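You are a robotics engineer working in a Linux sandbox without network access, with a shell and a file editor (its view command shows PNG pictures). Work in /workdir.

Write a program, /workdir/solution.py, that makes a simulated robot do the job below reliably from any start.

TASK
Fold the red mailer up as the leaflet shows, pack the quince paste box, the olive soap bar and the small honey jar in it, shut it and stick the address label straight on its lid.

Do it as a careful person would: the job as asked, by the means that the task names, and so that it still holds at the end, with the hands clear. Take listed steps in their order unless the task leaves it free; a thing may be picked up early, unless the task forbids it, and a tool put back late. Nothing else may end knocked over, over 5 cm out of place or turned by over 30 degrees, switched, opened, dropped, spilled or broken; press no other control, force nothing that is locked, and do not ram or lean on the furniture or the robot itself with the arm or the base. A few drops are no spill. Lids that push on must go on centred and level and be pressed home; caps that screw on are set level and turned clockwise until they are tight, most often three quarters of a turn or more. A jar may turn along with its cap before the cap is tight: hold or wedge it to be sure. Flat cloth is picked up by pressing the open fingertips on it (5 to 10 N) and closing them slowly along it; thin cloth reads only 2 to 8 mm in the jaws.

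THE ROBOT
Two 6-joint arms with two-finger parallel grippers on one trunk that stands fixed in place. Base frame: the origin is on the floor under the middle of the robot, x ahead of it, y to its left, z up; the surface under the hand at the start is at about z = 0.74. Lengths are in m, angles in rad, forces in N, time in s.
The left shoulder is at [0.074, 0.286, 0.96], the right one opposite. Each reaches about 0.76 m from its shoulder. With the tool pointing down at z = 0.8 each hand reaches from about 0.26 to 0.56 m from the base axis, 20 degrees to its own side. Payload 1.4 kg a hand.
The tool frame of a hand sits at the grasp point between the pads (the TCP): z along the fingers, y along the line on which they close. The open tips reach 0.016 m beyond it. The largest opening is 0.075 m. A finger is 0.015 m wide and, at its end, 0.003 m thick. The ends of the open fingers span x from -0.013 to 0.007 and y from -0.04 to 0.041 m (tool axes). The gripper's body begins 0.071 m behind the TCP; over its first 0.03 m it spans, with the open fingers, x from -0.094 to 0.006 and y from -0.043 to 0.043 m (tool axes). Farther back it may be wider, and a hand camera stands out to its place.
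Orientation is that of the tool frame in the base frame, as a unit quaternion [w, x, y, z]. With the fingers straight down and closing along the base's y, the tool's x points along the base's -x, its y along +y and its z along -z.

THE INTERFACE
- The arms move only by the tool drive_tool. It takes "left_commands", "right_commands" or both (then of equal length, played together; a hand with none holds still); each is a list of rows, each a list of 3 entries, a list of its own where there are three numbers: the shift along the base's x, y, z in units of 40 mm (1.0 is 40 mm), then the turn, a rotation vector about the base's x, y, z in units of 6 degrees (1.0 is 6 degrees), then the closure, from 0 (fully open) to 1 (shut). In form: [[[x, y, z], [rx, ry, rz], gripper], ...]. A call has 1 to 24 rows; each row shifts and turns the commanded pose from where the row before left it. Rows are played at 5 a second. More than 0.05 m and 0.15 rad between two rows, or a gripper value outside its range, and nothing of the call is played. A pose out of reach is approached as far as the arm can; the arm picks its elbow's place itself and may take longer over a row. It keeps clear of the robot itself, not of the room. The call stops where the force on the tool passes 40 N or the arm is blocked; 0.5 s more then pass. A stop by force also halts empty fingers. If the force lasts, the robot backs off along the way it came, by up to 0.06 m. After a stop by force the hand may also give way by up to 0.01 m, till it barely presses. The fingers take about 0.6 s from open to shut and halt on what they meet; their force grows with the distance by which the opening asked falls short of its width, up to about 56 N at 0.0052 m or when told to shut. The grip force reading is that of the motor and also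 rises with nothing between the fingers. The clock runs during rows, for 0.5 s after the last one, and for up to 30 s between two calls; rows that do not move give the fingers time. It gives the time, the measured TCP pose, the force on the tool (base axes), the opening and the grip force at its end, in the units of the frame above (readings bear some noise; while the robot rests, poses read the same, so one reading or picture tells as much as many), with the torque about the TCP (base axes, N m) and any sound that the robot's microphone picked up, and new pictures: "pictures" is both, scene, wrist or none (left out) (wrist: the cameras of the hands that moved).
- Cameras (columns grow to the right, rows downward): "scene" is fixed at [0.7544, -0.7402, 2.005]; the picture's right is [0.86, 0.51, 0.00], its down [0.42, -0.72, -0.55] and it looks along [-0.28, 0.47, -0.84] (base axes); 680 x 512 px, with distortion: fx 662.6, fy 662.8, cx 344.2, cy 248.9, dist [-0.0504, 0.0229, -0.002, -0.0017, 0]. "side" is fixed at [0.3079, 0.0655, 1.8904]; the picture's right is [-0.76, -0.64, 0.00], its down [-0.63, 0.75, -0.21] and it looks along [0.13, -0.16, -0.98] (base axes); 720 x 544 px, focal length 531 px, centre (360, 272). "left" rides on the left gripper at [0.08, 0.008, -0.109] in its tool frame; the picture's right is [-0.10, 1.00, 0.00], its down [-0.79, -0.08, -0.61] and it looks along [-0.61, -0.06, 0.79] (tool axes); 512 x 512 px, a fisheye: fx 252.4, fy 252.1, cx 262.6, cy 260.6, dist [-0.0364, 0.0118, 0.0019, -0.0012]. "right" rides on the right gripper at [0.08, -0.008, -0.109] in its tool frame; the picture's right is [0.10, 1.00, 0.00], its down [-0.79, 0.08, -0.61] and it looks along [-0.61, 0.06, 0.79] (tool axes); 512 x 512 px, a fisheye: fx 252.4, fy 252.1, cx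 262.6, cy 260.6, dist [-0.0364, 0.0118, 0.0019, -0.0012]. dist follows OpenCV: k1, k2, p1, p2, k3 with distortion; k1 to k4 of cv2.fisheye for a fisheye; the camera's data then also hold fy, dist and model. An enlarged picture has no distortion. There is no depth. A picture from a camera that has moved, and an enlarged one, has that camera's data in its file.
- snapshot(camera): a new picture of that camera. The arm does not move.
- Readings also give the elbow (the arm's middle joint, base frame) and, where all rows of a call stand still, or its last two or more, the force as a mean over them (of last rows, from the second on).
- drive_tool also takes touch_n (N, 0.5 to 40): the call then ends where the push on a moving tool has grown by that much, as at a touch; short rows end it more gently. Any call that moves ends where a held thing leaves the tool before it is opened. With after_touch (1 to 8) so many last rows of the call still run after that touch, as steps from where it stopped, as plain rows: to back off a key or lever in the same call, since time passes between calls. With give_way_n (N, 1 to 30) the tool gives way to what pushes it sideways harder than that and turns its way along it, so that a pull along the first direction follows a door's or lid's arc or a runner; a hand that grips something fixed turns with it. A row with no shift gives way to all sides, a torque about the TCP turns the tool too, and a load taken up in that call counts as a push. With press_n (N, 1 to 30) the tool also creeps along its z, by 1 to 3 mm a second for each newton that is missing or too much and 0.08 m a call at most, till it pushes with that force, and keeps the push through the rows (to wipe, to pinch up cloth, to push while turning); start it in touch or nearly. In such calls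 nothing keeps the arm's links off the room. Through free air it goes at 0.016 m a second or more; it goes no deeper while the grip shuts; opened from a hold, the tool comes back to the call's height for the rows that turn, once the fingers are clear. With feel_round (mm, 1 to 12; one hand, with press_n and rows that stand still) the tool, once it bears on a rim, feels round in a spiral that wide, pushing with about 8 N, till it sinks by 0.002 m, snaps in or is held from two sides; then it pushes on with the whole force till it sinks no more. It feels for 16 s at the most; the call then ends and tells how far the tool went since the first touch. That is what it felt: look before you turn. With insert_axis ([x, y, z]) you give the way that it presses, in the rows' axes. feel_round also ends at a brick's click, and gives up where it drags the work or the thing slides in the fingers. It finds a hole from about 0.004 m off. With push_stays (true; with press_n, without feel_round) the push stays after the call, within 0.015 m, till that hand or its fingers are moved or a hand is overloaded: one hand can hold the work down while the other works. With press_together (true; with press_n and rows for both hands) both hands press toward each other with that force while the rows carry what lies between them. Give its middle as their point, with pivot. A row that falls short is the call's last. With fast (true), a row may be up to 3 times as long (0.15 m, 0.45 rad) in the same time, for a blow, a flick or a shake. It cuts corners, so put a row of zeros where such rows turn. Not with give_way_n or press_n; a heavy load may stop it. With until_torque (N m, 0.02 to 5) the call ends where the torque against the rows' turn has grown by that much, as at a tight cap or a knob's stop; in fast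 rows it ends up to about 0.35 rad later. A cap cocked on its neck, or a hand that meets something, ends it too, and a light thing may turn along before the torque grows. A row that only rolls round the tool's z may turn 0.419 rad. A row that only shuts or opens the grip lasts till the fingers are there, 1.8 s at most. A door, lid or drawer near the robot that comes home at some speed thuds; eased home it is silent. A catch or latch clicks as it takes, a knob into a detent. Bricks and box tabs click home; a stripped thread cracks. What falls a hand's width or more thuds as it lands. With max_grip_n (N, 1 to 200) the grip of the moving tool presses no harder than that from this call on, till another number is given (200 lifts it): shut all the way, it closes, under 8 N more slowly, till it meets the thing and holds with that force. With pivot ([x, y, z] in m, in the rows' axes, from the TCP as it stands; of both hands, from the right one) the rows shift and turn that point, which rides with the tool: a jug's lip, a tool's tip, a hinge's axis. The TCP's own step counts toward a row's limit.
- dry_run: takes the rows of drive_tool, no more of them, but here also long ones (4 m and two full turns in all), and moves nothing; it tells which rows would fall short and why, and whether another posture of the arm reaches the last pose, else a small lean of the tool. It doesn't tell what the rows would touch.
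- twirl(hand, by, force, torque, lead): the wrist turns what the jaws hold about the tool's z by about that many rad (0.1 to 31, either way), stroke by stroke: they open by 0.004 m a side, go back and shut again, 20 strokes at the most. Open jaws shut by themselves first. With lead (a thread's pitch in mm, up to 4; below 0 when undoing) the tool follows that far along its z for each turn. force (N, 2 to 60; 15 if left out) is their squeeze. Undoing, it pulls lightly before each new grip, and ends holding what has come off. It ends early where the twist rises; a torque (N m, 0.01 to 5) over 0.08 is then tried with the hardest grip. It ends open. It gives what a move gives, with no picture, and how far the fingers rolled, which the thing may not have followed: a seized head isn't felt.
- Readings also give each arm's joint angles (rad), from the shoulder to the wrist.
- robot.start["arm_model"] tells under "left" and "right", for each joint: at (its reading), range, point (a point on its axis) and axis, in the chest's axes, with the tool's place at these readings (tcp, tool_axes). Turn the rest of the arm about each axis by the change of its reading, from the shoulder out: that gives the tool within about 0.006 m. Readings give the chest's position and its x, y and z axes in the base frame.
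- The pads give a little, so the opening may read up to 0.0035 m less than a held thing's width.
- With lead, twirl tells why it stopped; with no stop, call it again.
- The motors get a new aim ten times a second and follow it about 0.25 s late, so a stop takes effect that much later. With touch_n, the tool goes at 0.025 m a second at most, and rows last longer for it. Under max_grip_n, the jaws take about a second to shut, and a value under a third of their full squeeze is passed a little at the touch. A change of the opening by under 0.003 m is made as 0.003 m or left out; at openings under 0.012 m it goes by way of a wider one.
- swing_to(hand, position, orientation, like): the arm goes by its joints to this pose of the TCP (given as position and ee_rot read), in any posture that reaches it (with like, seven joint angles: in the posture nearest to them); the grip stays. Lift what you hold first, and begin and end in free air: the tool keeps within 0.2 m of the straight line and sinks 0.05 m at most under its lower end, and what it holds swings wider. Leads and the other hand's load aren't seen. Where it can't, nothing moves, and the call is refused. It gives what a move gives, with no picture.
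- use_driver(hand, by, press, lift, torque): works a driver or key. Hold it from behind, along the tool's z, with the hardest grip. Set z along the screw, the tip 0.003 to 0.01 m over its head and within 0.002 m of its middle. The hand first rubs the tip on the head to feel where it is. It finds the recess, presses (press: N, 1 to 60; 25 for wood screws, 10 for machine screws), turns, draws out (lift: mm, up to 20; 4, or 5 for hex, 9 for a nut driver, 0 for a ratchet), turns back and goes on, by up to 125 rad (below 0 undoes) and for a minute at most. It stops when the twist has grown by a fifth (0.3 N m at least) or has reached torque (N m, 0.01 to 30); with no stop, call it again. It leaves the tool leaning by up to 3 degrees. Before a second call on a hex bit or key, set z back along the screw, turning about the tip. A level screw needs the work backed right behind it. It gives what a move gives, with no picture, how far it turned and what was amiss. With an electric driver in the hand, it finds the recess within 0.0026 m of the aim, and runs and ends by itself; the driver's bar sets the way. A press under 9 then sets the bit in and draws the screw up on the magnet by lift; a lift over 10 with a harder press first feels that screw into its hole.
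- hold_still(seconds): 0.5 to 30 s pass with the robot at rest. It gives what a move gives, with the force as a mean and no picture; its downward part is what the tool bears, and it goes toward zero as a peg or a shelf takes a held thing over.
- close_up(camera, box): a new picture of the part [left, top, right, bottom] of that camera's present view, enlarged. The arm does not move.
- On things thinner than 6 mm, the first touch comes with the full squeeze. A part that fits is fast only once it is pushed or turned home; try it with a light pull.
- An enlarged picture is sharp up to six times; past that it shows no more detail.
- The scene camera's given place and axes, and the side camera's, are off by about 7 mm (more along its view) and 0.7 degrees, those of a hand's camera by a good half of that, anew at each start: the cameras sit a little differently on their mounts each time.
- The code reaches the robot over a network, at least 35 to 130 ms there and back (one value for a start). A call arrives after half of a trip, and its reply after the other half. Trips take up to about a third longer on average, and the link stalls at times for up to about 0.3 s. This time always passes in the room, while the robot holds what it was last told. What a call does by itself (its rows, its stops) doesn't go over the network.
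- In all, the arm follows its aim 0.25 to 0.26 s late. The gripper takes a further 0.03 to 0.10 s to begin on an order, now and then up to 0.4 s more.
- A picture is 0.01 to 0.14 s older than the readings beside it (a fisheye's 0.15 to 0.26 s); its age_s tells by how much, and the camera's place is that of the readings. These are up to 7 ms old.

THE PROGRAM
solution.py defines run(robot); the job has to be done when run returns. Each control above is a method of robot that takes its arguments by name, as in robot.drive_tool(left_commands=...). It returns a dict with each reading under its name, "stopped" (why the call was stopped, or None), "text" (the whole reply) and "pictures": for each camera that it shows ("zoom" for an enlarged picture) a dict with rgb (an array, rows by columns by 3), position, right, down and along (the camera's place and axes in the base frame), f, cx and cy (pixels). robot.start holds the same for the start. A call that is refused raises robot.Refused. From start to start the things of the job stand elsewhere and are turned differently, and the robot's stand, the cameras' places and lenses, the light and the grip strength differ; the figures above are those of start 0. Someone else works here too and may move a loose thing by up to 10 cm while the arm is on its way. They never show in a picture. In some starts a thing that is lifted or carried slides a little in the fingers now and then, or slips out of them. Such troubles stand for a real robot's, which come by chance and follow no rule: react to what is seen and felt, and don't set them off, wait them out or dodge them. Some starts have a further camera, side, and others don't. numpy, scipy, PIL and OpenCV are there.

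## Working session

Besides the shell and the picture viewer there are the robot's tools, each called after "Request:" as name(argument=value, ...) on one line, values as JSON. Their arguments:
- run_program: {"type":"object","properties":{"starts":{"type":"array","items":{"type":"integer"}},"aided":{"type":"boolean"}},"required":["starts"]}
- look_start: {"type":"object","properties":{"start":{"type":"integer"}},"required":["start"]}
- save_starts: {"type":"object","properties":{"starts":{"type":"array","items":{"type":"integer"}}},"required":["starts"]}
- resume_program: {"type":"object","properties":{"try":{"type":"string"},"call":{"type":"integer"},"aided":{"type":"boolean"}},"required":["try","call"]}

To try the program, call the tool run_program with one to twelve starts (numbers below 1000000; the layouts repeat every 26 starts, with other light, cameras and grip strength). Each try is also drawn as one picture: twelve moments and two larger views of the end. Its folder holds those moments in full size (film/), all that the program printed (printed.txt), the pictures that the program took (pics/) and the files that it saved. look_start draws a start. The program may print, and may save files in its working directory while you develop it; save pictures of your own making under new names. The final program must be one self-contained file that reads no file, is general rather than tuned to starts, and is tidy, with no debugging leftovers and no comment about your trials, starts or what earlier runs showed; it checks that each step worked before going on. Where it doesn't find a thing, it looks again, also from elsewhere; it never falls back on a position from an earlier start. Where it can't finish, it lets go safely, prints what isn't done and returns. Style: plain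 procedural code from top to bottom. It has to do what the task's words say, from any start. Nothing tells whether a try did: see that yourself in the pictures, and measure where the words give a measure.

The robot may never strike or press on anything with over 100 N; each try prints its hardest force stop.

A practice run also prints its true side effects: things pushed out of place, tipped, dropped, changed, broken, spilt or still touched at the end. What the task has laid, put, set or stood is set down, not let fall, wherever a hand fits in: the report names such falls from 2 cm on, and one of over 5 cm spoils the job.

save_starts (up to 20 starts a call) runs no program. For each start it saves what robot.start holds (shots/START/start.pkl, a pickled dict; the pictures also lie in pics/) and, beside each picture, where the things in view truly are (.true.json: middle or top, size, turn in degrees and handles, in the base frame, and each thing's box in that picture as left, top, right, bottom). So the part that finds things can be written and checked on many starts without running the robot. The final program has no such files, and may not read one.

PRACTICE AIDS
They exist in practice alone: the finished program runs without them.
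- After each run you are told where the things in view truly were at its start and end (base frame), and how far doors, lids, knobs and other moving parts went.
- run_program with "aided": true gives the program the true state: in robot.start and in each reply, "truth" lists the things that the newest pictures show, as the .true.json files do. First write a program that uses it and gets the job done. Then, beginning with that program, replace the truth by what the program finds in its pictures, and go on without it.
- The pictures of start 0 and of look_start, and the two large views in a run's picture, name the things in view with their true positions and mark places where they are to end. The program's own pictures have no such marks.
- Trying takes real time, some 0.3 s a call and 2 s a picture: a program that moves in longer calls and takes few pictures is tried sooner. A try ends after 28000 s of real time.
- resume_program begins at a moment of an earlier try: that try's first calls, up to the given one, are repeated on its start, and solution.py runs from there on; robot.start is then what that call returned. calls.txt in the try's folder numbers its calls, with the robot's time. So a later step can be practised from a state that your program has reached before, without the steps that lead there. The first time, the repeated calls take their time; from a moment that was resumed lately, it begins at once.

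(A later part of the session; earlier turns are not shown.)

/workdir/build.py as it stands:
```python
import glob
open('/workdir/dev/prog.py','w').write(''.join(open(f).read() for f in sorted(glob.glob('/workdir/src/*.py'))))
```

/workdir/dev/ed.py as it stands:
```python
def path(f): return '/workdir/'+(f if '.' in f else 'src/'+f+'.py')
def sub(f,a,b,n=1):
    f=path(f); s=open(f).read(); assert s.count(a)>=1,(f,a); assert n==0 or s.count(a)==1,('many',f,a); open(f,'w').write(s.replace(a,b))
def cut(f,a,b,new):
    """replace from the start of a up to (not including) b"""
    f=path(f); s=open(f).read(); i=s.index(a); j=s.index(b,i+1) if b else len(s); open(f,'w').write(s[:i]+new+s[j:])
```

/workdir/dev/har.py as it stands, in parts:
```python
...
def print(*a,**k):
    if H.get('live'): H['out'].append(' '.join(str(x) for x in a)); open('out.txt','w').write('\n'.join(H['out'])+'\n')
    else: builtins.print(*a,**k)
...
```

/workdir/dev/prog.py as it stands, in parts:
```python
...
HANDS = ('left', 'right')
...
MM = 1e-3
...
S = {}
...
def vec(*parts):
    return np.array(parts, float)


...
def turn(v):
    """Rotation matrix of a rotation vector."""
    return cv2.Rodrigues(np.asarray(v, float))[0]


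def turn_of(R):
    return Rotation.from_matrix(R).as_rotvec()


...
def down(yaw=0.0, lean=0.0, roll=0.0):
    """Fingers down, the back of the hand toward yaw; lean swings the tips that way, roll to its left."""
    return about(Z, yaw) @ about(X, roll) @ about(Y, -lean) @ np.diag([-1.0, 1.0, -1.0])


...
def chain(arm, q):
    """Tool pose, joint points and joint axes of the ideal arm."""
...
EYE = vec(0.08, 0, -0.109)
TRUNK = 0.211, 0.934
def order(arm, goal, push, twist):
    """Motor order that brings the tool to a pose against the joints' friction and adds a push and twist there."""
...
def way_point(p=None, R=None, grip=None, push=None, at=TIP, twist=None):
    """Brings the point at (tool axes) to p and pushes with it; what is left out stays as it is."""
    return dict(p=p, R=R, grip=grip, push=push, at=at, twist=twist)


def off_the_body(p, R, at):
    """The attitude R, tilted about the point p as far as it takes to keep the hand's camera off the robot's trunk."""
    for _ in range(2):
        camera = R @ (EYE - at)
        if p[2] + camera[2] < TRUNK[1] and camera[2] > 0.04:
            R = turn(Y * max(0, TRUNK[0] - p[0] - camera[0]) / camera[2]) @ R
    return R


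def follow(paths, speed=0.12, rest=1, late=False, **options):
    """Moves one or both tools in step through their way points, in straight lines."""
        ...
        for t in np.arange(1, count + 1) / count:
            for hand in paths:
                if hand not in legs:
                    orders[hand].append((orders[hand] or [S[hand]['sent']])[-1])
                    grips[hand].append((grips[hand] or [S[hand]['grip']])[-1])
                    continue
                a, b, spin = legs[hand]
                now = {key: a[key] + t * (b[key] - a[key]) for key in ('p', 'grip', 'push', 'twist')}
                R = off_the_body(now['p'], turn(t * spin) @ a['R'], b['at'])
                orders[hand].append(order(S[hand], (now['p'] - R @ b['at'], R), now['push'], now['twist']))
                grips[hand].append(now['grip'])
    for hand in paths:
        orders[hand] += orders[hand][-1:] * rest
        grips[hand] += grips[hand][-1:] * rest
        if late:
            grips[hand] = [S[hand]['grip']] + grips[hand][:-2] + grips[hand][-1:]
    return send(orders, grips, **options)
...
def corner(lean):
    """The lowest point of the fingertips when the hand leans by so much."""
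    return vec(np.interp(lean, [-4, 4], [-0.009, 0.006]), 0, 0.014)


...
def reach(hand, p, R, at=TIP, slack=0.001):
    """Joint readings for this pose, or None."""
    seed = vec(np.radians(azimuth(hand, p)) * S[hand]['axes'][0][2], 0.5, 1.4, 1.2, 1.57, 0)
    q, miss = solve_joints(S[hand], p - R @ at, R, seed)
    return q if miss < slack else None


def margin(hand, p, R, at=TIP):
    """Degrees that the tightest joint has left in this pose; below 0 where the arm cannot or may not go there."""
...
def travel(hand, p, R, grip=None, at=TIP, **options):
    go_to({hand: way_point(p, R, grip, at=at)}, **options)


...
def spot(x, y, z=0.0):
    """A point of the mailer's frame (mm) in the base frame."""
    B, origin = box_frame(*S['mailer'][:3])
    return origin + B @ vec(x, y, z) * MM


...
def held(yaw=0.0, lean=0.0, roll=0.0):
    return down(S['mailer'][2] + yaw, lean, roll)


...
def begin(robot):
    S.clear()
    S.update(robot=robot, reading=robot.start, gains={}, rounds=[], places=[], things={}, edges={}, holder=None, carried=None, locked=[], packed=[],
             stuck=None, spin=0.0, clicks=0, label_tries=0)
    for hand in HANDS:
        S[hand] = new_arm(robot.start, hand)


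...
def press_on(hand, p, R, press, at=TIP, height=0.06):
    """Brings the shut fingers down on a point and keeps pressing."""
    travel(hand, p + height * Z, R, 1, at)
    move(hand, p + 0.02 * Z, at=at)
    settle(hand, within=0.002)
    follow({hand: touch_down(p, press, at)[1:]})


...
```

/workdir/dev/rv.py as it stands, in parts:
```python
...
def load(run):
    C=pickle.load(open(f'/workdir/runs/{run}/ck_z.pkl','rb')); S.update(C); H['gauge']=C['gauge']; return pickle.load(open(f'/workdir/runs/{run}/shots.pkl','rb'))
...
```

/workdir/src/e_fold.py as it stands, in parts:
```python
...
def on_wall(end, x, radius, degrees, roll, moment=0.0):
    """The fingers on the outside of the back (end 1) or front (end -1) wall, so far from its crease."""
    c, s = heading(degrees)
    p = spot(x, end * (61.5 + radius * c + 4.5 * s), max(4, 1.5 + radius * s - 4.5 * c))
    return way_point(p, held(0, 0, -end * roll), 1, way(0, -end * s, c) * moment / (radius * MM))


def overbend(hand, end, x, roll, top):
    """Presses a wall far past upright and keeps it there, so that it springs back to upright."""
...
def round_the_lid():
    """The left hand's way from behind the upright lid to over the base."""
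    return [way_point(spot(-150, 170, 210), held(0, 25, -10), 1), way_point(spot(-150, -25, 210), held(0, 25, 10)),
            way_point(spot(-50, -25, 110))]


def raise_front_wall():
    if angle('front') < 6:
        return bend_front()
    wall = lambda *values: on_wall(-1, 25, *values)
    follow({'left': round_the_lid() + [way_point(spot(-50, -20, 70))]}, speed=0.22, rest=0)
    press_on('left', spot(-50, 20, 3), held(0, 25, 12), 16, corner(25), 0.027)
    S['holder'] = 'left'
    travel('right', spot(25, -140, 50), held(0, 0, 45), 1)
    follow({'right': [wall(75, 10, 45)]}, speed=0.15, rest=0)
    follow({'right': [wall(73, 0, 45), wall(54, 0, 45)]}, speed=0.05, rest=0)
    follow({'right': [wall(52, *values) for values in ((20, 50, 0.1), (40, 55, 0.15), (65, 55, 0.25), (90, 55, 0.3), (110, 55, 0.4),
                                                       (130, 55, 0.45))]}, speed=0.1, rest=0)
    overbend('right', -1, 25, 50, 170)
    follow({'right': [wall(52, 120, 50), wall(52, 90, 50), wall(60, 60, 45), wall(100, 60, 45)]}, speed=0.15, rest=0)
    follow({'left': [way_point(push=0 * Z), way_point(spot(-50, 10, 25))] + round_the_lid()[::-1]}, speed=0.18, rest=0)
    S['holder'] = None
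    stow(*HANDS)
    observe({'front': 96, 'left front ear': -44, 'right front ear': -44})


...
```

```bash
cd /workdir && sed -n 1,20p src/d_goods.py; cat > dev/t10.py <<'E'
import sys,pickle; sys.path.insert(0,'/workdir/dev')
import numpy as np, prog as P
from prog import *
np.set_printoptions(precision=1,suppress=True,linewidth=200)
st=pickle.load(open('/workdir/shots/5206/start.pkl','rb'))
class R: start=st
P.begin(R)
print(np.degrees(S['left']['low']),np.degrees(S['left']['high']))
for x,y,yaw in [(.387,-.004,-5),(.375,-.004,-5),(.41,0,0),(.39,0,5),(.39,.02,-10),(.39,-.02,-10)]:
    S['mailer']=np.r_[x,y,yaw,np.zeros(16)]
    p,Rr,at=spot(-50,20,3),held(0,25,12),corner(25)
    q=reach('left',p,Rr,at,.05); cam=p+Rr@(EYE-at)
    print(x,y,yaw,np.degrees(q),margin('left',p,Rr,at),cam*1000)
E
python3 dev/t10.py
```

```text
# ---------------------------------------------------------------- room on the table

# The room that each thing takes up about its place (mm): the label's is its own and its feeder's.
BLOCKS = {QUINCE: [((-35, -23, 0), (35, 23, 18))], SOAP: [((-33, -21, 0), (33, 21, 18))], JAR: [((-22, -22, 0), (22, 22, 38))],
          LABEL: [((-43, -30, 70), (0, 30, 78)), ((-19, -60, 0), (99, 60, 78))]}
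# For each stage: where the mailer lies, the farthest it may move left, a disc (y, radius) and an oblong that must be clear.
ROOMS = dict(flat=((0.4, 0.0), 0.09, (0.055, 0.285), ((-0.03, -0.255), (0.125, 0.365))),
             ears=((0.465, 0.04), 0.12, (0, 0.25), ((-0.05, -0.275), (0.09, 0.295))),
             wall=((0.465, 0.04), 0.2, (0, 0), ((-0.05, -0.37), (0.09, 0))),
             shut=((0.415, 0.02), 0.06, (0, 0.2), ((-0.12, -0.23), (0.06, 0.25))))


def room_gap(stage, where, points):
    """How far points lie outside the room that a stage of the work needs."""
    (ahead, radius), (low, high) = ROOMS[stage][2:]
    local = points[:, :2] - where
    return min((np.linalg.norm(local - (0, ahead), axis=1) - radius).min(), np.maximum(low - local, local - high).max(1).min())

[-148.  -88.   22.  -88.    2. -118.] [173. 118. 175.  88. 178. 118.]
0.387 -0.004 -5 [ 52.2  40.9 102.4  27.2 115.2  42.4] 60.825376490826834 [218.9  14.  821.4]
0.375 -0.004 -5 [ 53.5  39.8 104.4  26.9 115.4  44. ] -1.0 [206.9  14.  821.4]
0.41 0 0 [ 49.8  44.2  96.1  31.5 115.6  45.3] 56.52691322571492 [241.    3.3 821.4]
0.39 0 5 [ 52.3  43.9  96.4  35.2 116.5  53.7] 52.80940869829602 [221.3 -11.4 821.4]
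0.39 0.02 -10 [ 49.   36.6 110.8  19.3 113.6  33.6] 64.23556220083418 [224.1  52.6 821.4]
0.39 -0.02 -10 [ 52.7  41.9 100.6  25.8 114.4  37.6] 62.17735376257052 [224.1  12.6 821.4]
```

```bash
cd /workdir && cat > solution.py <<'E'
def run(robot):
    print(robot.start['text'])
E
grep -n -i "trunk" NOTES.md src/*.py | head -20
```

```text
src/a_core.py:188:TRUNK = 0.211, 0.934
src/a_core.py:268:    """The attitude R, tilted about the point p as far as it takes to keep the hand's camera off the robot's trunk."""
src/a_core.py:271:        if p[2] + camera[2] < TRUNK[1] and camera[2] > 0.04:
src/a_core.py:272:            R = turn(Y * max(0, TRUNK[0] - p[0] - camera[0]) / camera[2]) @ R
src/a_core.py:378:    if q is None or (camera[0] < TRUNK[0] and camera[2] < TRUNK[1]):
```

Request:
resume_program(try="114_start5206", call=407)

```text
start 5206: the program ran to its end; ended at 628 s after 0 calls; force stops 2, the hardest at 40 N; side effects: fp box is still touched; picture: runs/116_start5206/film.png
truly, at the start (base frame, m): red mailer middle [0.38, -0.051, 0.741], turned -84.0 degrees; quince paste box middle [0.555, 0.309, 0.749], turned 170.0 degrees; red mailer inside top [0.384, -0.051, 0.743], turned -84.0 degrees; olive soap bar middle [0.338, 0.341, 0.749], turned 68.0 degrees; small honey jar middle [0.404, -0.472, 0.759], turned -104.0 degrees; address label middle [0.532, -0.446, 0.815], turned -114.0 degrees; red mailer right front ear middle [0.301, -0.182, 0.741], turned to -0.0 degrees (shut 90.0, open 0.0); red mailer right wall top middle [0.397, -0.215, 0.741], turned to 0.0 degrees (shut 90.0, open 0.0); red mailer right outer wall middle [0.393, -0.18, 0.741], turned to 0.0 degrees (shut 90.0, open 0.0); red mailer right inner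 wall middle [0.4, -0.249, 0.741], turned to 0.0 degrees (shut 90.0, open 0.0); red mailer front wall middle [0.288, -0.06, 0.741], turned to 0.0 degrees (shut 90.0, open 0.0); red mailer right back ear middle [0.484, -0.163, 0.741], turned to 0.0 degrees (shut 90.0, open 0.0); red mailer back wall middle [0.473, -0.041, 0.741], turned to -0.0 degrees (shut 90.0, open 0.0); red mailer right lid wing middle [0.576, -0.142, 0.741], turned to 0.0 degrees (shut 90.0, open 0.0); red mailer left front ear middle [0.276, 0.062, 0.741], turned to -0.0 degrees (shut 90.0, open 0.0); red mailer left outer wall middle [0.367, 0.078, 0.741], turned to 0.0 degrees (shut 90.0, open 0.0)
truly, at the end (base frame, m): red mailer middle [0.387, -0.004, 0.741], turned -5.0 degrees; quince paste box middle [0.583, 0.375, 0.749], turned 180.0 degrees; red mailer inside top [0.387, 0.0, 0.743], turned -5.0 degrees; olive soap bar middle [0.335, 0.397, 0.749], turned 0.0 degrees; small honey jar middle [0.404, -0.472, 0.759], turned -104.0 degrees; address label middle [0.532, -0.446, 0.815], turned -114.0 degrees; red mailer back wall middle [0.393, 0.055, 0.773], turned to 95.2 degrees (shut 90.0, open 0.0); red mailer left outer wall middle [0.258, 0.009, 0.741], turned to -0.0 degrees (shut 90.0, open 0.0); red mailer left back ear middle [0.28, 0.084, 0.773], turned to -42.1 degrees (shut 90.0, open 0.0); red mailer left wall top middle [0.223, 0.012, 0.741], turned to -0.0 degrees (shut 90.0, open 0.0); red mailer front wall middle [0.378, -0.094, 0.752], turned to 19.2 degrees (shut 90.0, open 0.0); red mailer lid middle [0.392, 0.053, 0.864], turned to -6.2 degrees (shut 90.0, open 0.0); red mailer left lid wing middle [0.283, 0.063, 0.865], turned to 0.0 degrees (shut 90.0, open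 0.0); red mailer left front ear middle [0.257, -0.082, 0.751], turned to 0.0 degrees (shut 90.0, open 0.0); red mailer left inner wall middle [0.189, 0.015, 0.741], turned to 0.0 degrees (shut 90.0, open 0.0); red mailer right back ear middle [0.509, 0.062, 0.773], turned to -42.1 degrees (shut 90.0, open 0.0)
truly, parts that move: red mailer right front ear turns from 90 (shut) to 0 (open) degrees: -0 at the start, -0 to -0 on the way, 0 at the end; red mailer right wall top turns from 90 (shut) to 0 (open) degrees: 0 at the start, 0 to 0 on the way, -0 at the end; red mailer right outer wall turns from 90 (shut) to 0 (open) degrees: 0 at the start, 0 to 0 on the way, 0 at the end; red mailer right inner wall turns from 90 (shut) to 0 (open) degrees: 0 at the start, 0 to 0 on the way, 0 at the end; red mailer front wall turns from 90 (shut) to 0 (open) degrees: 0 at the start, 0 to 47.1 on the way, 19.2 at the end; red mailer right back ear turns from 90 (shut) to 0 (open) degrees: 0 at the start, -75.6 to 0.1 on the way, -42.1 at the end; red mailer back wall turns from 90 (shut) to 0 (open) degrees: -0 at the start, -0 to 160.2 on the way, 95.2 at the end; red mailer right lid wing turns from 90 (shut) to 0 (open) degrees: 0 at the start, 0 to 0 on the way, 0 at the end
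time_s: 628.4
left_position: [0.3262, -0.0002, 0.7664]
left_ee_rot: [0.24, 0.081, 0.965, 0.075]
left_ft_force: [0.1, -0.8, 16.9]
left_torque: [0.15, 0.19, -0.07]
left_gripper_width: 0.0
left_grasp_force: 40.8
left_joint angles: [0.967, 0.684, 0.0, 1.817, 0.433, 2.039, 0.749]
left_elbow: [0.1661, 0.1461, 1.1641]
left hand out of reach, approached as far as the arm can: row 7 (row 7: the arm would meet the robot's body; short by 0.012 m and 0.035 rad)
right_position: [0.3271, -0.3042, 0.9341]
right_ee_rot: [-0.04, -0.014, 0.999, -0.003]
right_ft_force: [-5.1, 0.2, -2.2]
right_torque: [0.07, -0.06, -0.04]
right_gripper_width: 0.0751
right_grasp_force: 0.1
right_joint angles: [-0.005, 0.237, 0.0, 1.759, 1.225, 1.58, -0.033]
right_elbow: [0.142, -0.3, 1.217]
left joints allow a turn about the tool's z of: [2.967, 0.0]
chest position: [-0.0001, 0.0, 0.96]
chest axes: [[1.0, 0.0, 0.0002], [0.0, 1.0, 0.0], [-0.0002, 0.0, 1.0]]
stops so far: 2, the hardest at 40 N
```

```bash
cd /workdir && cat > dev/t10.py <<'E'
import sys,pickle,glob,collections; sys.path.insert(0,'/workdir/dev')
import numpy as np, prog as P
from prog import *
np.set_printoptions(precision=0,suppress=True,linewidth=200)
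res=collections.defaultdict(list)
for D in sorted(glob.glob('/workdir/runs/11[23]_start*')+glob.glob('/workdir/runs/10[2-9]_start*')):
    try: d=pickle.load(open(D+'/ck_z.pkl','rb')); L=pickle.load(open(D+'/log.pkl','rb'))
    except Exception: continue
    best={}
    for l in L:
        for h in HANDS:
            a=l[7][h]
            if not a['rows']: continue
            p,R=chain(d[h],a['sent'])[:2]
            for row in a['rows'][::-1]:
                c=p+R@EYE
                if c[2]<0.95 and c[0]<0.225:
                    k=(l[1].split(':')[0],h)
                    if k not in best or c[0]<best[k][0]: best[k]=c
                p=p-np.array(row[0])*.04; R=turn(-np.radians(np.array(row[1])*6))@R
    for k,c in best.items(): res[k].append((round(c[0]*1000),round(c[1]*1000),round(c[2]*1000)))
for k,v in res.items(): print(k,len(v),sorted(v)[:6])
q=np.array([0.24, 0.081, 0.965, 0.075]); R=Rotation.from_quat(np.r_[q[1:],q[0]]).as_matrix(); print((np.array([0.3262, -0.0002, 0.7664])+R@EYE)*1000)
E
python3 dev/t10.py; grep -h "out of reach" runs/1*/out.txt | cut -c1-200 | tail -20
```

```text
('calibrate', 'left') 11 [(177, 25, 949), (180, 30, 949), (183, 101, 946), (194, -69, 942), (194, -69, 942), (214, 439, 919)]
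('pick_up', 'right') 9 [(173, -329, 948), (196, -377, 836), (206, -282, 798), (211, -310, 948), (216, -259, 831), (217, -404, 831)]
('lift_edge', 'right') 27 [(190, -120, 804), (198, -136, 809), (198, -130, 807), (198, -77, 795), (202, -103, 799), (202, -55, 793)]
('raise_front_wall', 'left') 27 [(159, -31, 948), (178, -17, 946), (182, -55, 946), (184, 34, 943), (186, 58, 945), (188, -31, 946)]
('press_on', 'left') 27 [(190, 108, 804), (191, 11, 795), (193, 0, 789), (194, 85, 797), (195, 37, 798), (196, 318, 946)]
('carry', 'left') 27 [(185, -22, 945), (186, -37, 947), (187, -57, 945), (187, 57, 945), (188, 30, 943), (193, -34, 946)]
('fold_ears', 'right') 26 [(203, -95, 849), (206, -103, 924), (207, -64, 837), (208, -83, 848), (211, -101, 918), (211, -85, 920)]
('fold_ears', 'left') 24 [(207, 161, 918), (207, 162, 916), (209, 153, 923), (209, 171, 917), (211, 163, 845), (211, 176, 919)]
('pick_up', 'left') 10 [(198, 345, 945), (207, 390, 948), (207, 464, 806), (208, 448, 888), (209, 280, 946), (209, 418, 833)]
('park', 'left') 2 [(214, 326, 892), (219, 446, 892)]
('pack', 'right') 19 [(209, -182, 914), (211, -187, 908), (212, -197, 903), (213, -381, 851), (214, -289, 905), (214, -186, 906)]
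('observe', 'right') 15 [(214, -179, 928), (219, -187, 924), (220, -197, 918), (220, -195, 922), (220, -192, 919), (221, -178, 923)]
('turn_blank', 'right') 12 [(195, -174, 861), (197, -153, 864), (198, -203, 865), (198, -153, 865), (199, -203, 864), (199, -164, 859)]
('turn_blank', 'left') 8 [(181, 293, 873), (186, 244, 869), (191, 216, 860), (191, 246, 871), (192, 248, 873), (193, 238, 871)]
('calibrate', 'right') 5 [(193, -41, 948), (193, 64, 946), (216, -60, 928), (218, -62, 928), (219, 29, 947)]
('pack', 'left') 4 [(215, 471, 919), (218, 520, 919), (224, 325, 917), (224, 380, 936)]
('look_at', 'left') 4 [(194, 352, 944), (195, 321, 946), (195, 398, 945), (210, 289, 945)]
('take_label', 'right') 8 [(207, -433, 949), (209, -438, 948), (213, -377, 901), (215, -402, 949), (219, -513, 885), (219, -351, 919)]
('hold_rim', 'right') 1 [(224, -138, 804)]
('stand_by', 'left') 1 [(216, 25, 945)]
('shove', 'left') 2 [(224, 75, 920), (225, 75, 916)]
('observe', 'left') 1 [(224, 87, 934)]
('shove', 'right') 1 [(224, -119, 833)]
('slide', 'left') 1 [(224, 314, 871)]
('raise_back_wall', 'left') 1 [(217, 246, 905)]
[205.   4. 826.]
  !! call 461 work:1617 right hand out of reach, approached as far as the arm can: row 1 (row 1: the arm can't take that pose from this posture; short by 0.0 m and 0.052 rad)
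  !! call 528 work:1670 left hand out of reach, approached as far as the arm can: row 1 (row 1: the arm can't take that pose from this posture; short by 0.0 m and 0.052 rad)
  !! call 599 carry:1506 left hand out of reach, approached as far as the arm can: row 1 (row 1: the arm can't take that pose from this posture; short by 0.0 m and 0.07 rad)
```

```bash
cd /workdir && cat > solution.py <<'E'
import sys,re; sys.path.insert(0,'/workdir/dev')
import numpy as np
from prog import *
def run(robot):
    r=robot.drive_tool(left_commands=[[[0,0,1],[0,0,0],1]]*2)
    for h in HANDS: r=robot.swing_to(hand=h,position=r[h+'_position'],orientation=r[h+'_ee_rot'],like=r[h+'_joint angles']); 
    for h,y,z,yaw,lean,roll in [('left',0,.79,0,25,12),('left',.1,.80,0,35,12),('left',.1,.84,0,25,0),('left',.25,.87,0,25,0),('left',.1,.91,0,25,0),('left',.1,.925,0,25,0),('left',.1,.94,0,25,0),('right',-.3,.8,0,22,0),('right',-.2,.8,0,30,-30),('right',-.2,.8,0,30,30),('right',-.4,.83,0,22,0)]:
        q=r[h+'_ee_rot']; R0=Rotation.from_quat(q[1:]+q[:1]).as_matrix(); p0=np.array(r[h+'_position'])
        R=down(yaw,lean,roll); p=vec(.21,y,z)-R@EYE
        rows=[[((p-p0)/.04).tolist(),(np.degrees(turn_of(R@R0.T))/6).tolist(),1]]+[[[-.05,0,0],[0,0,0],1]]*23
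        t=robot.dry_run(**{h+'_commands':rows})['text']; m=re.search(r'rows? (\d+)',t)
        print(h,y,z,lean,roll,m and 210-2*(int(m[1])-1),'body' in t)
E
```

```text
(no output)
```

Request:
resume_program(try="114_start5206", call=407)

```text
start 5206: the program ran to its end; ended at 633 s after 14 calls; force stops 0; side effects: none; picture: runs/117_start5206/film.png
truly, at the start (base frame, m): red mailer middle [0.38, -0.051, 0.741], turned -84.0 degrees; quince paste box middle [0.555, 0.309, 0.749], turned 170.0 degrees; red mailer inside top [0.384, -0.051, 0.743], turned -84.0 degrees; olive soap bar middle [0.338, 0.341, 0.749], turned 68.0 degrees; small honey jar middle [0.404, -0.472, 0.759], turned -104.0 degrees; address label middle [0.532, -0.446, 0.815], turned -114.0 degrees; red mailer right front ear middle [0.301, -0.182, 0.741], turned to -0.0 degrees (shut 90.0, open 0.0); red mailer right wall top middle [0.397, -0.215, 0.741], turned to 0.0 degrees (shut 90.0, open 0.0); red mailer right outer wall middle [0.393, -0.18, 0.741], turned to 0.0 degrees (shut 90.0, open 0.0); red mailer right inner wall middle [0.4, -0.249, 0.741], turned to 0.0 degrees (shut 90.0, open 0.0); red mailer front wall middle [0.288, -0.06, 0.741], turned to 0.0 degrees (shut 90.0, open 0.0); red mailer right back ear middle [0.484, -0.163, 0.741], turned to 0.0 degrees (shut 90.0, open 0.0); red mailer back wall middle [0.473, -0.041, 0.741], turned to -0.0 degrees (shut 90.0, open 0.0); red mailer right lid wing middle [0.576, -0.142, 0.741], turned to 0.0 degrees (shut 90.0, open 0.0); red mailer left front ear middle [0.276, 0.062, 0.741], turned to -0.0 degrees (shut 90.0, open 0.0); red mailer left outer wall middle [0.367, 0.078, 0.741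], turned to 0.0 degrees (shut 90.0, open 0.0)
truly, at the end (base frame, m): red mailer middle [0.386, -0.003, 0.742], turned -6.0 degrees; quince paste box middle [0.583, 0.375, 0.749], turned 180.0 degrees; red mailer inside top [0.387, 0.001, 0.743], turned -6.0 degrees; olive soap bar middle [0.335, 0.397, 0.749], turned 0.0 degrees; small honey jar middle [0.404, -0.472, 0.759], turned -104.0 degrees; address label middle [0.532, -0.446, 0.815], turned -114.0 degrees; red mailer left back ear middle [0.279, 0.086, 0.773], turned to -42.1 degrees (shut 90.0, open 0.0); red mailer left outer wall middle [0.257, 0.01, 0.741], turned to -0.0 degrees (shut 90.0, open 0.0); red mailer back wall middle [0.392, 0.057, 0.773], turned to 92.9 degrees (shut 90.0, open 0.0); red mailer left lid wing middle [0.282, 0.069, 0.865], turned to 0.0 degrees (shut 90.0, open 0.0); red mailer left wall top middle [0.222, 0.013, 0.741], turned to -0.0 degrees (shut 90.0, open 0.0); red mailer lid middle [0.392, 0.059, 0.864], turned to -6.2 degrees (shut 90.0, open 0.0); red mailer left inner wall middle [0.188, 0.017, 0.741], turned to 0.0 degrees (shut 90.0, open 0.0); red mailer left front ear middle [0.256, -0.081, 0.751], turned to 0.0 degrees (shut 90.0, open 0.0); red mailer front wall middle [0.377, -0.093, 0.752], turned to 19.2 degrees (shut 90.0, open 0.0); red mailer tuck flap middle [0.392, 0.057, 0.951], turned to 14.5 degrees (shut 90.0, open 0.0)
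truly, parts that move: red mailer right front ear turns from 90 (shut) to 0 (open) degrees: -0 at the start, -0 to -0 on the way, -0 at the end; red mailer right wall top turns from 90 (shut) to 0 (open) degrees: 0 at the start, 0 to 0 on the way, 0 at the end; red mailer right outer wall turns from 90 (shut) to 0 (open) degrees: 0 at the start, 0 to 0 on the way, 0 at the end; red mailer right inner wall turns from 90 (shut) to 0 (open) degrees: 0 at the start, 0 to 0 on the way, 0 at the end; red mailer front wall turns from 90 (shut) to 0 (open) degrees: 0 at the start, 0 to 19.2 on the way, 19.2 at the end; red mailer right back ear turns from 90 (shut) to 0 (open) degrees: 0 at the start, -42.1 to 0 on the way, -42.1 at the end; red mailer back wall turns from 90 (shut) to 0 (open) degrees: -0 at the start, -0 to 95.2 on the way, 92.9 at the end; red mailer right lid wing turns from 90 (shut) to 0 (open) degrees: 0 at the start, 0 to 0 on the way, 0 at the end
left 0 0.79 25 12 182 True
left 0.1 0.8 35 12 184 True
left 0.1 0.84 25 0 184 True
left 0.25 0.87 25 0 None False
left 0.1 0.91 25 0 None False
left 0.1 0.925 25 0 None False
left 0.1 0.94 25 0 None False
right -0.3 0.8 22 0 184 True
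right -0.2 0.8 30 -30 210 False
right -0.2 0.8 30 30 186 True
right -0.4 0.83 22 0 186 True
```

```bash
cd /workdir && python3 - <<'E'
import sys; sys.path.insert(0,'dev')
from ed import *
sub('a_core','''def off_the_body(p, R, at):
    """The attitude R, tilted about the point p as far as it takes to keep the hand's camera off the robot's trunk."""
    for _ in range(2):
        camera = R @ (EYE - at)
        if p[2] + camera[2] < TRUNK[1] and camera[2] > 0.04:
            R = turn(Y * max(0, TRUNK[0] - p[0] - camera[0]) / camera[2]) @ R
    return R
''','''def off_the_body(arm, p, R, at, push, twist):
    """The attitude R, tilted about the point p as far as it takes to keep the hand's camera off the robot's trunk.

    The order for a push lies beyond the pose, and it too has to stay clear."""
    for _ in range(2):
        camera = R @ (EYE - at)
        if p[2] + camera[2] < TRUNK[1] and camera[2] > 0.04 and p[0] + camera[0] < TRUNK[0] + 0.03:
            tool, axes = chain(arm, order(dict(arm), (p - R @ at, R), push, twist))[:2]
            nearest = min(p[0] + camera[0], (tool + axes @ EYE)[0] + 0.02)
            R = turn(Y * max(0, TRUNK[0] - nearest) / camera[2]) @ R
    return R
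''')
sub('a_core',"off_the_body(now['p'], turn(t * spin) @ a['R'], b['at'])","off_the_body(S[hand], now['p'], turn(t * spin) @ a['R'], b['at'], now['push'], now['twist'])")
cut('e_fold',"    wall = lambda *values: on_wall(-1, 25, *values)","    follow({'right': [wall(75, 10, 45)]}","""    x = 25 + np.clip((S['stages']['flat'][0] - S['mailer'][0]) / MM + 5, 0, 35)
    wall = lambda *values: on_wall(-1, x, *values)
    follow({'left': round_the_lid() + [way_point(spot(x - 75, -20, 70))]}, speed=0.22, rest=0)
    press_on('left', spot(x - 75, 20, 3), held(0, 25, 12), 16, corner(25), 0.027)
    S['holder'] = 'left'
    travel('right', spot(x, -140, 50), held(0, 0, 45), 1)
""")
sub('e_fold',"overbend('right', -1, 25, 50, 170)","overbend('right', -1, x, 50, 170)")
sub('e_fold',"way_point(spot(-50, 10, 25))]","way_point(spot(x - 75, 10, 25))]")
E
grep -n "off_the_body" src/*.py; grep -n "def raise_front_wall" -A22 src/e_fold.py; python3 build.py; for r in runs/114_start*; do echo $r $(grep swing_to $r/calls.txt | awk '{printf "%s@%d ",$1,$2}'); done
```

```text
src/a_core.py:267:def off_the_body(arm, p, R, at, push, twist):
src/a_core.py:305:                R = off_the_body(S[hand], now['p'], turn(t * spin) @ a['R'], b['at'], now['push'], now['twist'])
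278:def raise_front_wall():
279-    if angle('front') < 6:
280-        return bend_front()
281-    x = 25 + np.clip((S['stages']['flat'][0] - S['mailer'][0]) / MM + 5, 0, 35)
282-    wall = lambda *values: on_wall(-1, x, *values)
283-    follow({'left': round_the_lid() + [way_point(spot(x - 75, -20, 70))]}, speed=0.22, rest=0)
284-    press_on('left', spot(x - 75, 20, 3), held(0, 25, 12), 16, corner(25), 0.027)
285-    S['holder'] = 'left'
286-    travel('right', spot(x, -140, 50), held(0, 0, 45), 1)
287-    follow({'right': [wall(75, 10, 45)]}, speed=0.15, rest=0)
288-    follow({'right': [wall(73, 0, 45), wall(54, 0, 45)]}, speed=0.05, rest=0)
289-    follow({'right': [wall(52, *values) for values in ((20, 50, 0.1), (40, 55, 0.15), (65, 55, 0.25), (90, 55, 0.3), (110, 55, 0.4),
290-                                                       (130, 55, 0.45))]}, speed=0.1, rest=0)
291-    overbend('right', -1, x, 50, 170)
292-    follow({'right': [wall(52, 120, 50), wall(52, 90, 50), wall(60, 60, 45), wall(100, 60, 45)]}, speed=0.15, rest=0)
293-    follow({'left': [way_point(push=0 * Z), way_point(spot(x - 75, 10, 25))] + round_the_lid()[::-1]}, speed=0.18, rest=0)
294-    S['holder'] = None
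295-    stow(*HANDS)
296-    observe({'front': 96, 'left front ear': -44, 'right front ear': -44})
297-
298-
299-def lies_at(stage):
300-    return np.linalg.norm(S['mailer'][:2] - S['stages'][stage]) < 0.016 and abs(wrap(S['mailer'][2] + 90)) < 7
runs/114_start5200 111@178 112@179 166@255 167@256 310@474 311@475 574@938 575@939 578@942 579@943 591@963 592@964 654@1070 655@1071 659@1078 660@1079 663@1082 664@1083 864@1429 865@1430
runs/114_start5201 202@320 203@321 223@351 224@352 304@503 305@504 326@535 327@536 458@764 459@765 462@768 463@769 473@782 474@783 521@862 522@863 529@871 530@872 536@880 537@881
runs/114_start5202 407@634 408@634 538@852 539@853 542@856 543@857 547@864 548@864 622@983 623@983 627@990 628@991
runs/114_start5203 350@547 351@548 500@801 501@802 506@810 507@810 563@900 564@901 568@908 569@909 572@912 573@913 585@929 586@929
runs/114_start5204 200@300 201@300 322@505 323@506 343@535 344@536 471@752 472@753 477@761 478@762 533@851 534@852
runs/114_start5205 271@400 272@401 518@821 519@822 523@829 524@830 527@833 528@834 582@921 583@921 587@928 588@929 591@932 592@933
runs/114_start5206 109@171 110@172 211@321 212@322 322@487 323@488 364@552 365@553 408@629 427@661 445@692 465@726
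runs/114_start5207 309@461 310@462 547@874 548@875 552@882 553@882 611@977 612@977 620@988 621@989 627@997 628@998
runs/114_start5208 282@426 283@426 552@876 553@877 608@968 609@969 613@976 614@977
runs/114_start5209 247@365 248@366 267@393 268@394 357@550 358@551 506@798 507@799 512@807 513@807 568@897 569@897 572@901 573@902 795@1272 796@1272
runs/114_start5210 263@416 264@417 288@457 289@458 309@488 310@489 545@916 546@917 557@934 558@935 611@1024 612@1025
runs/114_start5211 156@221 157@221 274@392 275@393 418@602 419@603 438@630 439@631 671@1023 672@1024 676@1030 677@1031 680@1034 681@1035 693@1057 694@1057 757@1159 758@1160 761@1163 762@1164 770@1178 771@1179 773@1181 774@1182 780@1190 781@1190
```

```bash
cd /workdir && cat dev/use.sh; dev/use.sh "P.blank_offset=lambda:(vec(0.378,S['stages']['flat'][1],TABLE)+MIDDLE*MM-spot(*MIDDLE),wrap(-S['mailer'][2]))
run=staged('ears')"; cat solution.py
```

```text
#!/bin/bash
# use.sh 'python expression for run'
printf "import sys; sys.path.insert(0,'/workdir/dev')\nfrom har import *\n%s\n" "$1" > /workdir/solution.py
import sys; sys.path.insert(0,'/workdir/dev')
from har import *
P.blank_offset=lambda:(vec(0.378,S['stages']['flat'][1],TABLE)+MIDDLE*MM-spot(*MIDDLE),wrap(-S['mailer'][2]))
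run=staged('ears')
```

Request:
run_program(starts=[5206,5204,5210,5211], aided=true)

```text
start 5206: the program ran to its end; ended at 715 s after 438 calls; force stops 0; side effects: fp box is still touched; picture: runs/118_start5206/film.png
truly, at the start (base frame, m): red mailer middle [0.38, -0.051, 0.741], turned -84.0 degrees; quince paste box middle [0.555, 0.309, 0.749], turned 170.0 degrees; red mailer inside top [0.384, -0.051, 0.743], turned -84.0 degrees; olive soap bar middle [0.338, 0.341, 0.749], turned 68.0 degrees; small honey jar middle [0.404, -0.472, 0.759], turned -104.0 degrees; address label middle [0.532, -0.446, 0.815], turned -114.0 degrees; red mailer right front ear middle [0.301, -0.182, 0.741], turned to -0.0 degrees (shut 90.0, open 0.0); red mailer right wall top middle [0.397, -0.215, 0.741], turned to 0.0 degrees (shut 90.0, open 0.0); red mailer right outer wall middle [0.393, -0.18, 0.741], turned to 0.0 degrees (shut 90.0, open 0.0); red mailer right inner wall middle [0.4, -0.249, 0.741], turned to 0.0 degrees (shut 90.0, open 0.0); red mailer front wall middle [0.288, -0.06, 0.741], turned to 0.0 degrees (shut 90.0, open 0.0); red mailer right back ear middle [0.484, -0.163, 0.741], turned to 0.0 degrees (shut 90.0, open 0.0); red mailer back wall middle [0.473, -0.041, 0.741], turned to -0.0 degrees (shut 90.0, open 0.0); red mailer right lid wing middle [0.576, -0.142, 0.741], turned to 0.0 degrees (shut 90.0, open 0.0); red mailer left front ear middle [0.276, 0.062, 0.741], turned to -0.0 degrees (shut 90.0, open 0.0); red mailer left outer wall middle [0.367, 0.078, 0.741], turned to 0.0 degrees (shut 90.0, open 0.0)
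truly, at the end (base frame, m): red mailer middle [0.468, 0.027, 0.741], turned -91.0 degrees; quince paste box middle [0.585, 0.376, 0.749], turned 179.0 degrees; red mailer inside top [0.472, 0.027, 0.743], turned -91.0 degrees; olive soap bar middle [0.336, 0.397, 0.749], turned 0.0 degrees; small honey jar middle [0.404, -0.472, 0.759], turned -104.0 degrees; address label middle [0.532, -0.446, 0.815], turned -114.0 degrees; red mailer right front ear middle [0.427, -0.068, 0.775], turned to 89.7 degrees (shut 90.0, open 0.0); red mailer right back ear middle [0.507, -0.069, 0.777], turned to 89.5 degrees (shut 90.0, open 0.0); red mailer right outer wall middle [0.465, -0.103, 0.742], turned to 0.0 degrees (shut 90.0, open 0.0); red mailer front wall middle [0.402, 0.028, 0.772], turned to 81.9 degrees (shut 90.0, open 0.0); red mailer back wall middle [0.536, 0.025, 0.772], turned to 77.1 degrees (shut 90.0, open 0.0); red mailer right wall top middle [0.465, -0.138, 0.742], turned to 0.0 degrees (shut 90.0, open 0.0); red mailer right inner wall middle [0.464, -0.171, 0.75], turned to 16.6 degrees (shut 90.0, open 0.0); red mailer left front ear middle [0.431, 0.12, 0.775], turned to 94.5 degrees (shut 90.0, open 0.0); red mailer right lid wing middle [0.562, -0.086, 0.86], turned to 0.0 degrees (shut 90.0, open 0.0); red mailer lid middle [0.564, 0.025, 0.859], turned to -7.3 degrees (shut 90.0, open 0.0)
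truly, parts that move: red mailer right front ear turns from 90 (shut) to 0 (open) degrees: -0 at the start, -64.6 to 158.9 on the way, 89.7 at the end; red mailer right wall top turns from 90 (shut) to 0 (open) degrees: 0 at the start, -0.6 to 0.1 on the way, 0 at the end; red mailer right outer wall turns from 90 (shut) to 0 (open) degrees: 0 at the start, -0.1 to 0.4 on the way, 0 at the end; red mailer right inner wall turns from 90 (shut) to 0 (open) degrees: 0 at the start, 0 to 41.3 on the way, 16.6 at the end; red mailer front wall turns from 90 (shut) to 0 (open) degrees: 0 at the start, 0 to 158.9 on the way, 81.9 at the end; red mailer right back ear turns from 90 (shut) to 0 (open) degrees: 0 at the start, -76.3 to 159.2 on the way, 89.5 at the end; red mailer back wall turns from 90 (shut) to 0 (open) degrees: -0 at the start, -0 to 160.4 on the way, 77.1 at the end; red mailer right lid wing turns from 90 (shut) to 0 (open) degrees: 0 at the start, 0 to 0 on the way, 0 at the end
done ears

start 5204: the program ran to its end; ended at 662 s after 418 calls; force stops 0; side effects: fp box is still touched; picture: runs/118_start5204/film.png
truly, at the start (base frame, m): red mailer middle [0.485, -0.035, 0.741], turned -39.0 degrees; quince paste box middle [0.537, 0.337, 0.749], turned 136.0 degrees; red mailer inside top [0.487, -0.031, 0.743], turned -39.0 degrees; olive soap bar middle [0.407, 0.228, 0.749], turned -79.0 degrees; small honey jar middle [0.456, -0.478, 0.759], turned -63.0 degrees; address label middle [0.647, -0.505, 0.815], turned -54.0 degrees; red mailer left inner wall middle [0.331, 0.092, 0.741], turned to 0.0 degrees (shut 90.0, open 0.0); red mailer left wall top middle [0.357, 0.07, 0.741], turned to 0.0 degrees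 (shut 90.0, open 0.0); red mailer left front ear middle [0.332, -0.028, 0.741], turned to -0.0 degrees (shut 90.0, open 0.0); red mailer left outer wall middle [0.384, 0.048, 0.741], turned to 0.0 degrees (shut 90.0, open 0.0); red mailer left back ear middle [0.448, 0.114, 0.741], turned to 0.0 degrees (shut 90.0, open 0.0); red mailer front wall middle [0.426, -0.106, 0.741], turned to 0.0 degrees (shut 90.0, open 0.0); red mailer right front ear middle [0.521, -0.183, 0.741], turned to -0.0 degrees (shut 90.0, open 0.0); red mailer back wall middle [0.544, 0.037, 0.741], turned to -0.0 degrees (shut 90.0, open 0.0); red mailer left lid wing middle [0.517, 0.179, 0.741], turned to 0.0 degrees (shut 90.0, open 0.0); red mailer right outer wall middle [0.585, -0.117, 0.741], turned to 0.0 degrees (shut 90.0, open 0.0)
truly, at the end (base frame, m): red mailer middle [0.467, 0.036, 0.741], turned -90.0 degrees; quince paste box middle [0.526, 0.422, 0.749], turned 179.0 degrees; red mailer inside top [0.471, 0.036, 0.743], turned -90.0 degrees; olive soap bar middle [0.397, 0.402, 0.749], turned -1.0 degrees; small honey jar middle [0.456, -0.478, 0.759], turned -63.0 degrees; address label middle [0.647, -0.505, 0.815], turned -54.0 degrees; red mailer right front ear middle [0.428, -0.059, 0.775], turned to 88.9 degrees (shut 90.0, open 0.0); red mailer right back ear middle [0.507, -0.061, 0.776], turned to 86.2 degrees (shut 90.0, open 0.0); red mailer right outer wall middle [0.466, -0.094, 0.742], turned to 0.0 degrees (shut 90.0, open 0.0); red mailer front wall middle [0.402, 0.037, 0.772], turned to 82.6 degrees (shut 90.0, open 0.0); red mailer back wall middle [0.535, 0.036, 0.773], turned to 79.5 degrees (shut 90.0, open 0.0); red mailer right wall top middle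 [0.466, -0.129, 0.742], turned to -0.2 degrees (shut 90.0, open 0.0); red mailer right inner wall middle [0.466, -0.162, 0.75], turned to 16.6 degrees (shut 90.0, open 0.0); red mailer right lid wing middle [0.559, -0.075, 0.861], turned to 0.1 degrees (shut 90.0, open 0.0); red mailer lid middle [0.559, 0.035, 0.86], turned to -7.9 degrees (shut 90.0, open 0.0); red mailer left front ear middle [0.43, 0.129, 0.775], turned to 94.9 degrees (shut 90.0, open 0.0)
truly, parts that move: red mailer left inner wall turns from 90 (shut) to 0 (open) degrees: 0 at the start, 0 to 40.2 on the way, 16.7 at the end; red mailer left wall top turns from 90 (shut) to 0 (open) degrees: 0 at the start, -0.3 to 2.4 on the way, -0.1 at the end; red mailer left front ear turns from 90 (shut) to 0 (open) degrees: -0 at the start, -66.5 to 167.9 on the way, 94.9 at the end; red mailer left outer wall turns from 90 (shut) to 0 (open) degrees: 0 at the start, -0.7 to 0 on the way, 0 at the end; red mailer left back ear turns from 90 (shut) to 0 (open) degrees: 0 at the start, -78.6 to 152.4 on the way, 85.7 at the end; red mailer front wall turns from 90 (shut) to 0 (open) degrees: 0 at the start, 0 to 157.4 on the way, 82.6 at the end; red mailer right front ear turns from 90 (shut) to 0 (open) degrees: -0 at the start, -59.4 to 158.2 on the way, 88.9 at the end; red mailer back wall turns from 90 (shut) to 0 (open) degrees: -0 at the start, -1.5 to 161.2 on the way, 79.5 at the end
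done ears

start 5210: the program ran to its end; ended at 872 s after 521 calls; force stops 1, the hardest at 40 N; side effects: fp box is still touched; picture: runs/118_start5210/film.png
truly, at the start (base frame, m): red mailer middle [0.536, -0.037, 0.741], turned 135.0 degrees; quince paste box middle [0.523, 0.334, 0.749], turned 30.0 degrees; red mailer inside top [0.534, -0.04, 0.743], turned 135.0 degrees; olive soap bar middle [0.349, 0.268, 0.749], turned 70.0 degrees; small honey jar middle [0.338, -0.325, 0.759], turned -6.0 degrees; address label middle [0.462, -0.442, 0.815], turned -67.0 degrees; red mailer right lid wing middle [0.327, -0.09, 0.741], turned to 0.0 degrees (shut 90.0, open 0.0); red mailer right inner wall middle [0.396, 0.103, 0.741], turned to 0.0 degrees (shut 90.0, open 0.0); red mailer tuck flap middle [0.344, -0.23, 0.741], turned to -0.0 degrees (shut 90.0, open 0.0); red mailer right back ear middle [0.385, -0.016, 0.741], turned to 0.0 degrees (shut 90.0, open 0.0); red mailer lid middle [0.406, -0.168, 0.741], turned to -0.0 degrees (shut 90.0, open 0.0); red mailer right wall top middle [0.42, 0.079, 0.741], turned to 0.0 degrees (shut 90.0, open 0.0); red mailer right outer wall middle [0.445, 0.055, 0.741], turned to 0.0 degrees (shut 90.0, open 0.0); red mailer back wall middle [0.471, -0.103, 0.741], turned to -0.0 degrees (shut 90.0, open 0.0); red mailer left lid wing middle [0.483, -0.247, 0.741], turned to 0.0 degrees (shut 90.0, open 0.0); red mailer right front ear middle [0.515, 0.114, 0.741], turned to -0.0 degrees (shut 90.0, open 0.0)
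truly, at the end (base frame, m): red mailer middle [0.464, 0.045, 0.741], turned -91.0 degrees; quince paste box middle [0.516, 0.412, 0.749], turned 0.0 degrees; red mailer inside top [0.468, 0.045, 0.743], turned -91.0 degrees; olive soap bar middle [0.389, 0.392, 0.749], turned 1.0 degrees; small honey jar middle [0.338, -0.325, 0.759], turned -6.0 degrees; address label middle [0.462, -0.442, 0.815], turned -67.0 degrees; red mailer right front ear middle [0.423, -0.049, 0.775], turned to 91.6 degrees (shut 90.0, open 0.0); red mailer right back ear middle [0.503, -0.051, 0.777], turned to 89.2 degrees (shut 90.0, open 0.0); red mailer right outer wall middle [0.461, -0.085, 0.742], turned to 0.0 degrees (shut 90.0, open 0.0); red mailer front wall middle [0.397, 0.046, 0.772], turned to 81.6 degrees (shut 90.0, open 0.0); red mailer back wall middle [0.532, 0.044, 0.772], turned to 77.6 degrees (shut 90.0, open 0.0); red mailer right wall top middle [0.461, -0.12, 0.742], turned to 1.1 degrees (shut 90.0, open 0.0); red mailer right inner wall middle [0.46, -0.153, 0.75], turned to 13.9 degrees (shut 90.0, open 0.0); red mailer right lid wing middle [0.557, -0.067, 0.86], turned to -1.4 degrees (shut 90.0, open 0.0); red mailer left front ear middle [0.426, 0.139, 0.775], turned to 92.3 degrees (shut 90.0, open 0.0); red mailer lid middle [0.559, 0.043, 0.86], turned to -7.1 degrees (shut 90.0, open 0.0)
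truly, parts that move: red mailer right lid wing turns from 90 (shut) to 0 (open) degrees: 0 at the start, -1.5 to 0.1 on the way, -1.4 at the end; red mailer right inner wall turns from 90 (shut) to 0 (open) degrees: 0 at the start, 0 to 37.7 on the way, 13.9 at the end; red mailer tuck flap turns from 90 (shut) to 0 (open) degrees: -0 at the start, -0 to 41 on the way, 14.9 at the end; red mailer right back ear turns from 90 (shut) to 0 (open) degrees: 0 at the start, -77.9 to 158 on the way, 89.2 at the end; red mailer lid turns from 90 (shut) to 0 (open) degrees: -0 at the start, -19.8 to 9.8 on the way, -7.1 at the end; red mailer right wall top turns from 90 (shut) to 0 (open) degrees: 0 at the start, -0.3 to 5.8 on the way, 1.1 at the end; red mailer right outer wall turns from 90 (shut) to 0 (open) degrees: 0 at the start, -0.1 to 0.3 on the way, 0 at the end; red mailer back wall turns from 90 (shut) to 0 (open) degrees: -0 at the start, -0.1 to 160.9 on the way, 77.6 at the end
done ears

start 5211: the program ran to its end; ended at 885 s after 582 calls; force stops 1, the hardest at 40 N; side effects: fp box is still touched; picture: runs/118_start5211/film.png
truly, at the start (base frame, m): red mailer middle [0.368, -0.014, 0.741], turned 132.0 degrees; quince paste box middle [0.593, 0.25, 0.749], turned -162.0 degrees; red mailer inside top [0.365, -0.017, 0.743], turned 132.0 degrees; olive soap bar middle [0.313, 0.327, 0.749], turned 32.0 degrees; small honey jar middle [0.545, -0.261, 0.759], turned -147.0 degrees; address label middle [0.344, -0.366, 0.815], turned -111.0 degrees; red mailer left back ear middle [0.382, -0.167, 0.741], turned to 0.0 degrees (shut 90.0, open 0.0); red mailer left lid wing middle [0.304, -0.22, 0.741], turned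 to 0.0 degrees (shut 90.0, open 0.0); red mailer back wall middle [0.299, -0.077, 0.741], turned to -0.0 degrees (shut 90.0, open 0.0); red mailer left outer wall middle [0.455, -0.111, 0.741], turned to 0.0 degrees (shut 90.0, open 0.0); red mailer left wall top middle [0.478, -0.137, 0.741], turned to 0.0 degrees (shut 90.0, open 0.0); red mailer lid middle [0.231, -0.138, 0.741], turned to -0.0 degrees (shut 90.0, open 0.0); red mailer left inner wall middle [0.501, -0.162, 0.741], turned to 0.0 degrees (shut 90.0, open 0.0); red mailer right wall top middle [0.258, 0.108, 0.741], turned to 0.0 degrees (shut 90.0, open 0.0); red mailer right outer wall middle [0.281, 0.082, 0.741], turned to 0.0 degrees (shut 90.0, open 0.0); red mailer right inner wall middle [0.235, 0.134, 0.741], turned to 0.0 degrees (shut 90.0, open 0.0)
truly, at the end (base frame, m): red mailer middle [0.476, 0.038, 0.741], turned -90.0 degrees; quince paste box middle [0.612, 0.342, 0.749], turned -179.0 degrees; red mailer inside top [0.48, 0.037, 0.743], turned -90.0 degrees; olive soap bar middle [0.312, 0.377, 0.749], turned 1.0 degrees; small honey jar middle [0.544, -0.342, 0.759], turned 179.0 degrees; address label middle [0.344, -0.366, 0.815], turned -111.0 degrees; red mailer right front ear middle [0.439, -0.058, 0.774], turned to 87.8 degrees (shut 90.0, open 0.0); red mailer right back ear middle [0.515, -0.059, 0.776], turned to 87.6 degrees (shut 90.0, open 0.0); red mailer right outer wall middle [0.476, -0.092, 0.742], turned to 0.0 degrees (shut 90.0, open 0.0); red mailer front wall middle [0.412, 0.038, 0.773], turned to 84.4 degrees (shut 90.0, open 0.0); red mailer back wall middle [0.543, 0.037, 0.773], turned to 80.2 degrees (shut 90.0, open 0.0); red mailer right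 wall top middle [0.475, -0.127, 0.742], turned to 0.2 degrees (shut 90.0, open 0.0); red mailer right inner wall middle [0.475, -0.161, 0.75], turned to 15.1 degrees (shut 90.0, open 0.0); red mailer right lid wing middle [0.566, -0.073, 0.862], turned to 0.0 degrees (shut 90.0, open 0.0); red mailer lid middle [0.567, 0.037, 0.861], turned to -7.8 degrees (shut 90.0, open 0.0); red mailer left front ear middle [0.44, 0.131, 0.774], turned to 92.5 degrees (shut 90.0, open 0.0)
truly, parts that move: red mailer left back ear turns from 90 (shut) to 0 (open) degrees: 0 at the start, -78.9 to 153.1 on the way, 86.1 at the end; red mailer left lid wing turns from 90 (shut) to 0 (open) degrees: 0 at the start, 0 to 0 on the way, 0 at the end; red mailer back wall turns from 90 (shut) to 0 (open) degrees: -0 at the start, -0.4 to 161.5 on the way, 80.2 at the end; red mailer left outer wall turns from 90 (shut) to 0 (open) degrees: 0 at the start, -0.2 to 0.3 on the way, 0 at the end; red mailer left wall top turns from 90 (shut) to 0 (open) degrees: 0 at the start, -0.4 to 2.9 on the way, -0.2 at the end; red mailer lid turns from 90 (shut) to 0 (open) degrees: -0 at the start, -20.4 to 10 on the way, -7.8 at the end; red mailer left inner wall turns from 90 (shut) to 0 (open) degrees: 0 at the start, 0 to 41.1 on the way, 17.3 at the end; red mailer right wall top turns from 90 (shut) to 0 (open) degrees: 0 at the start, 0 to 5.9 on the way, 0.2 at the end
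done ears
```

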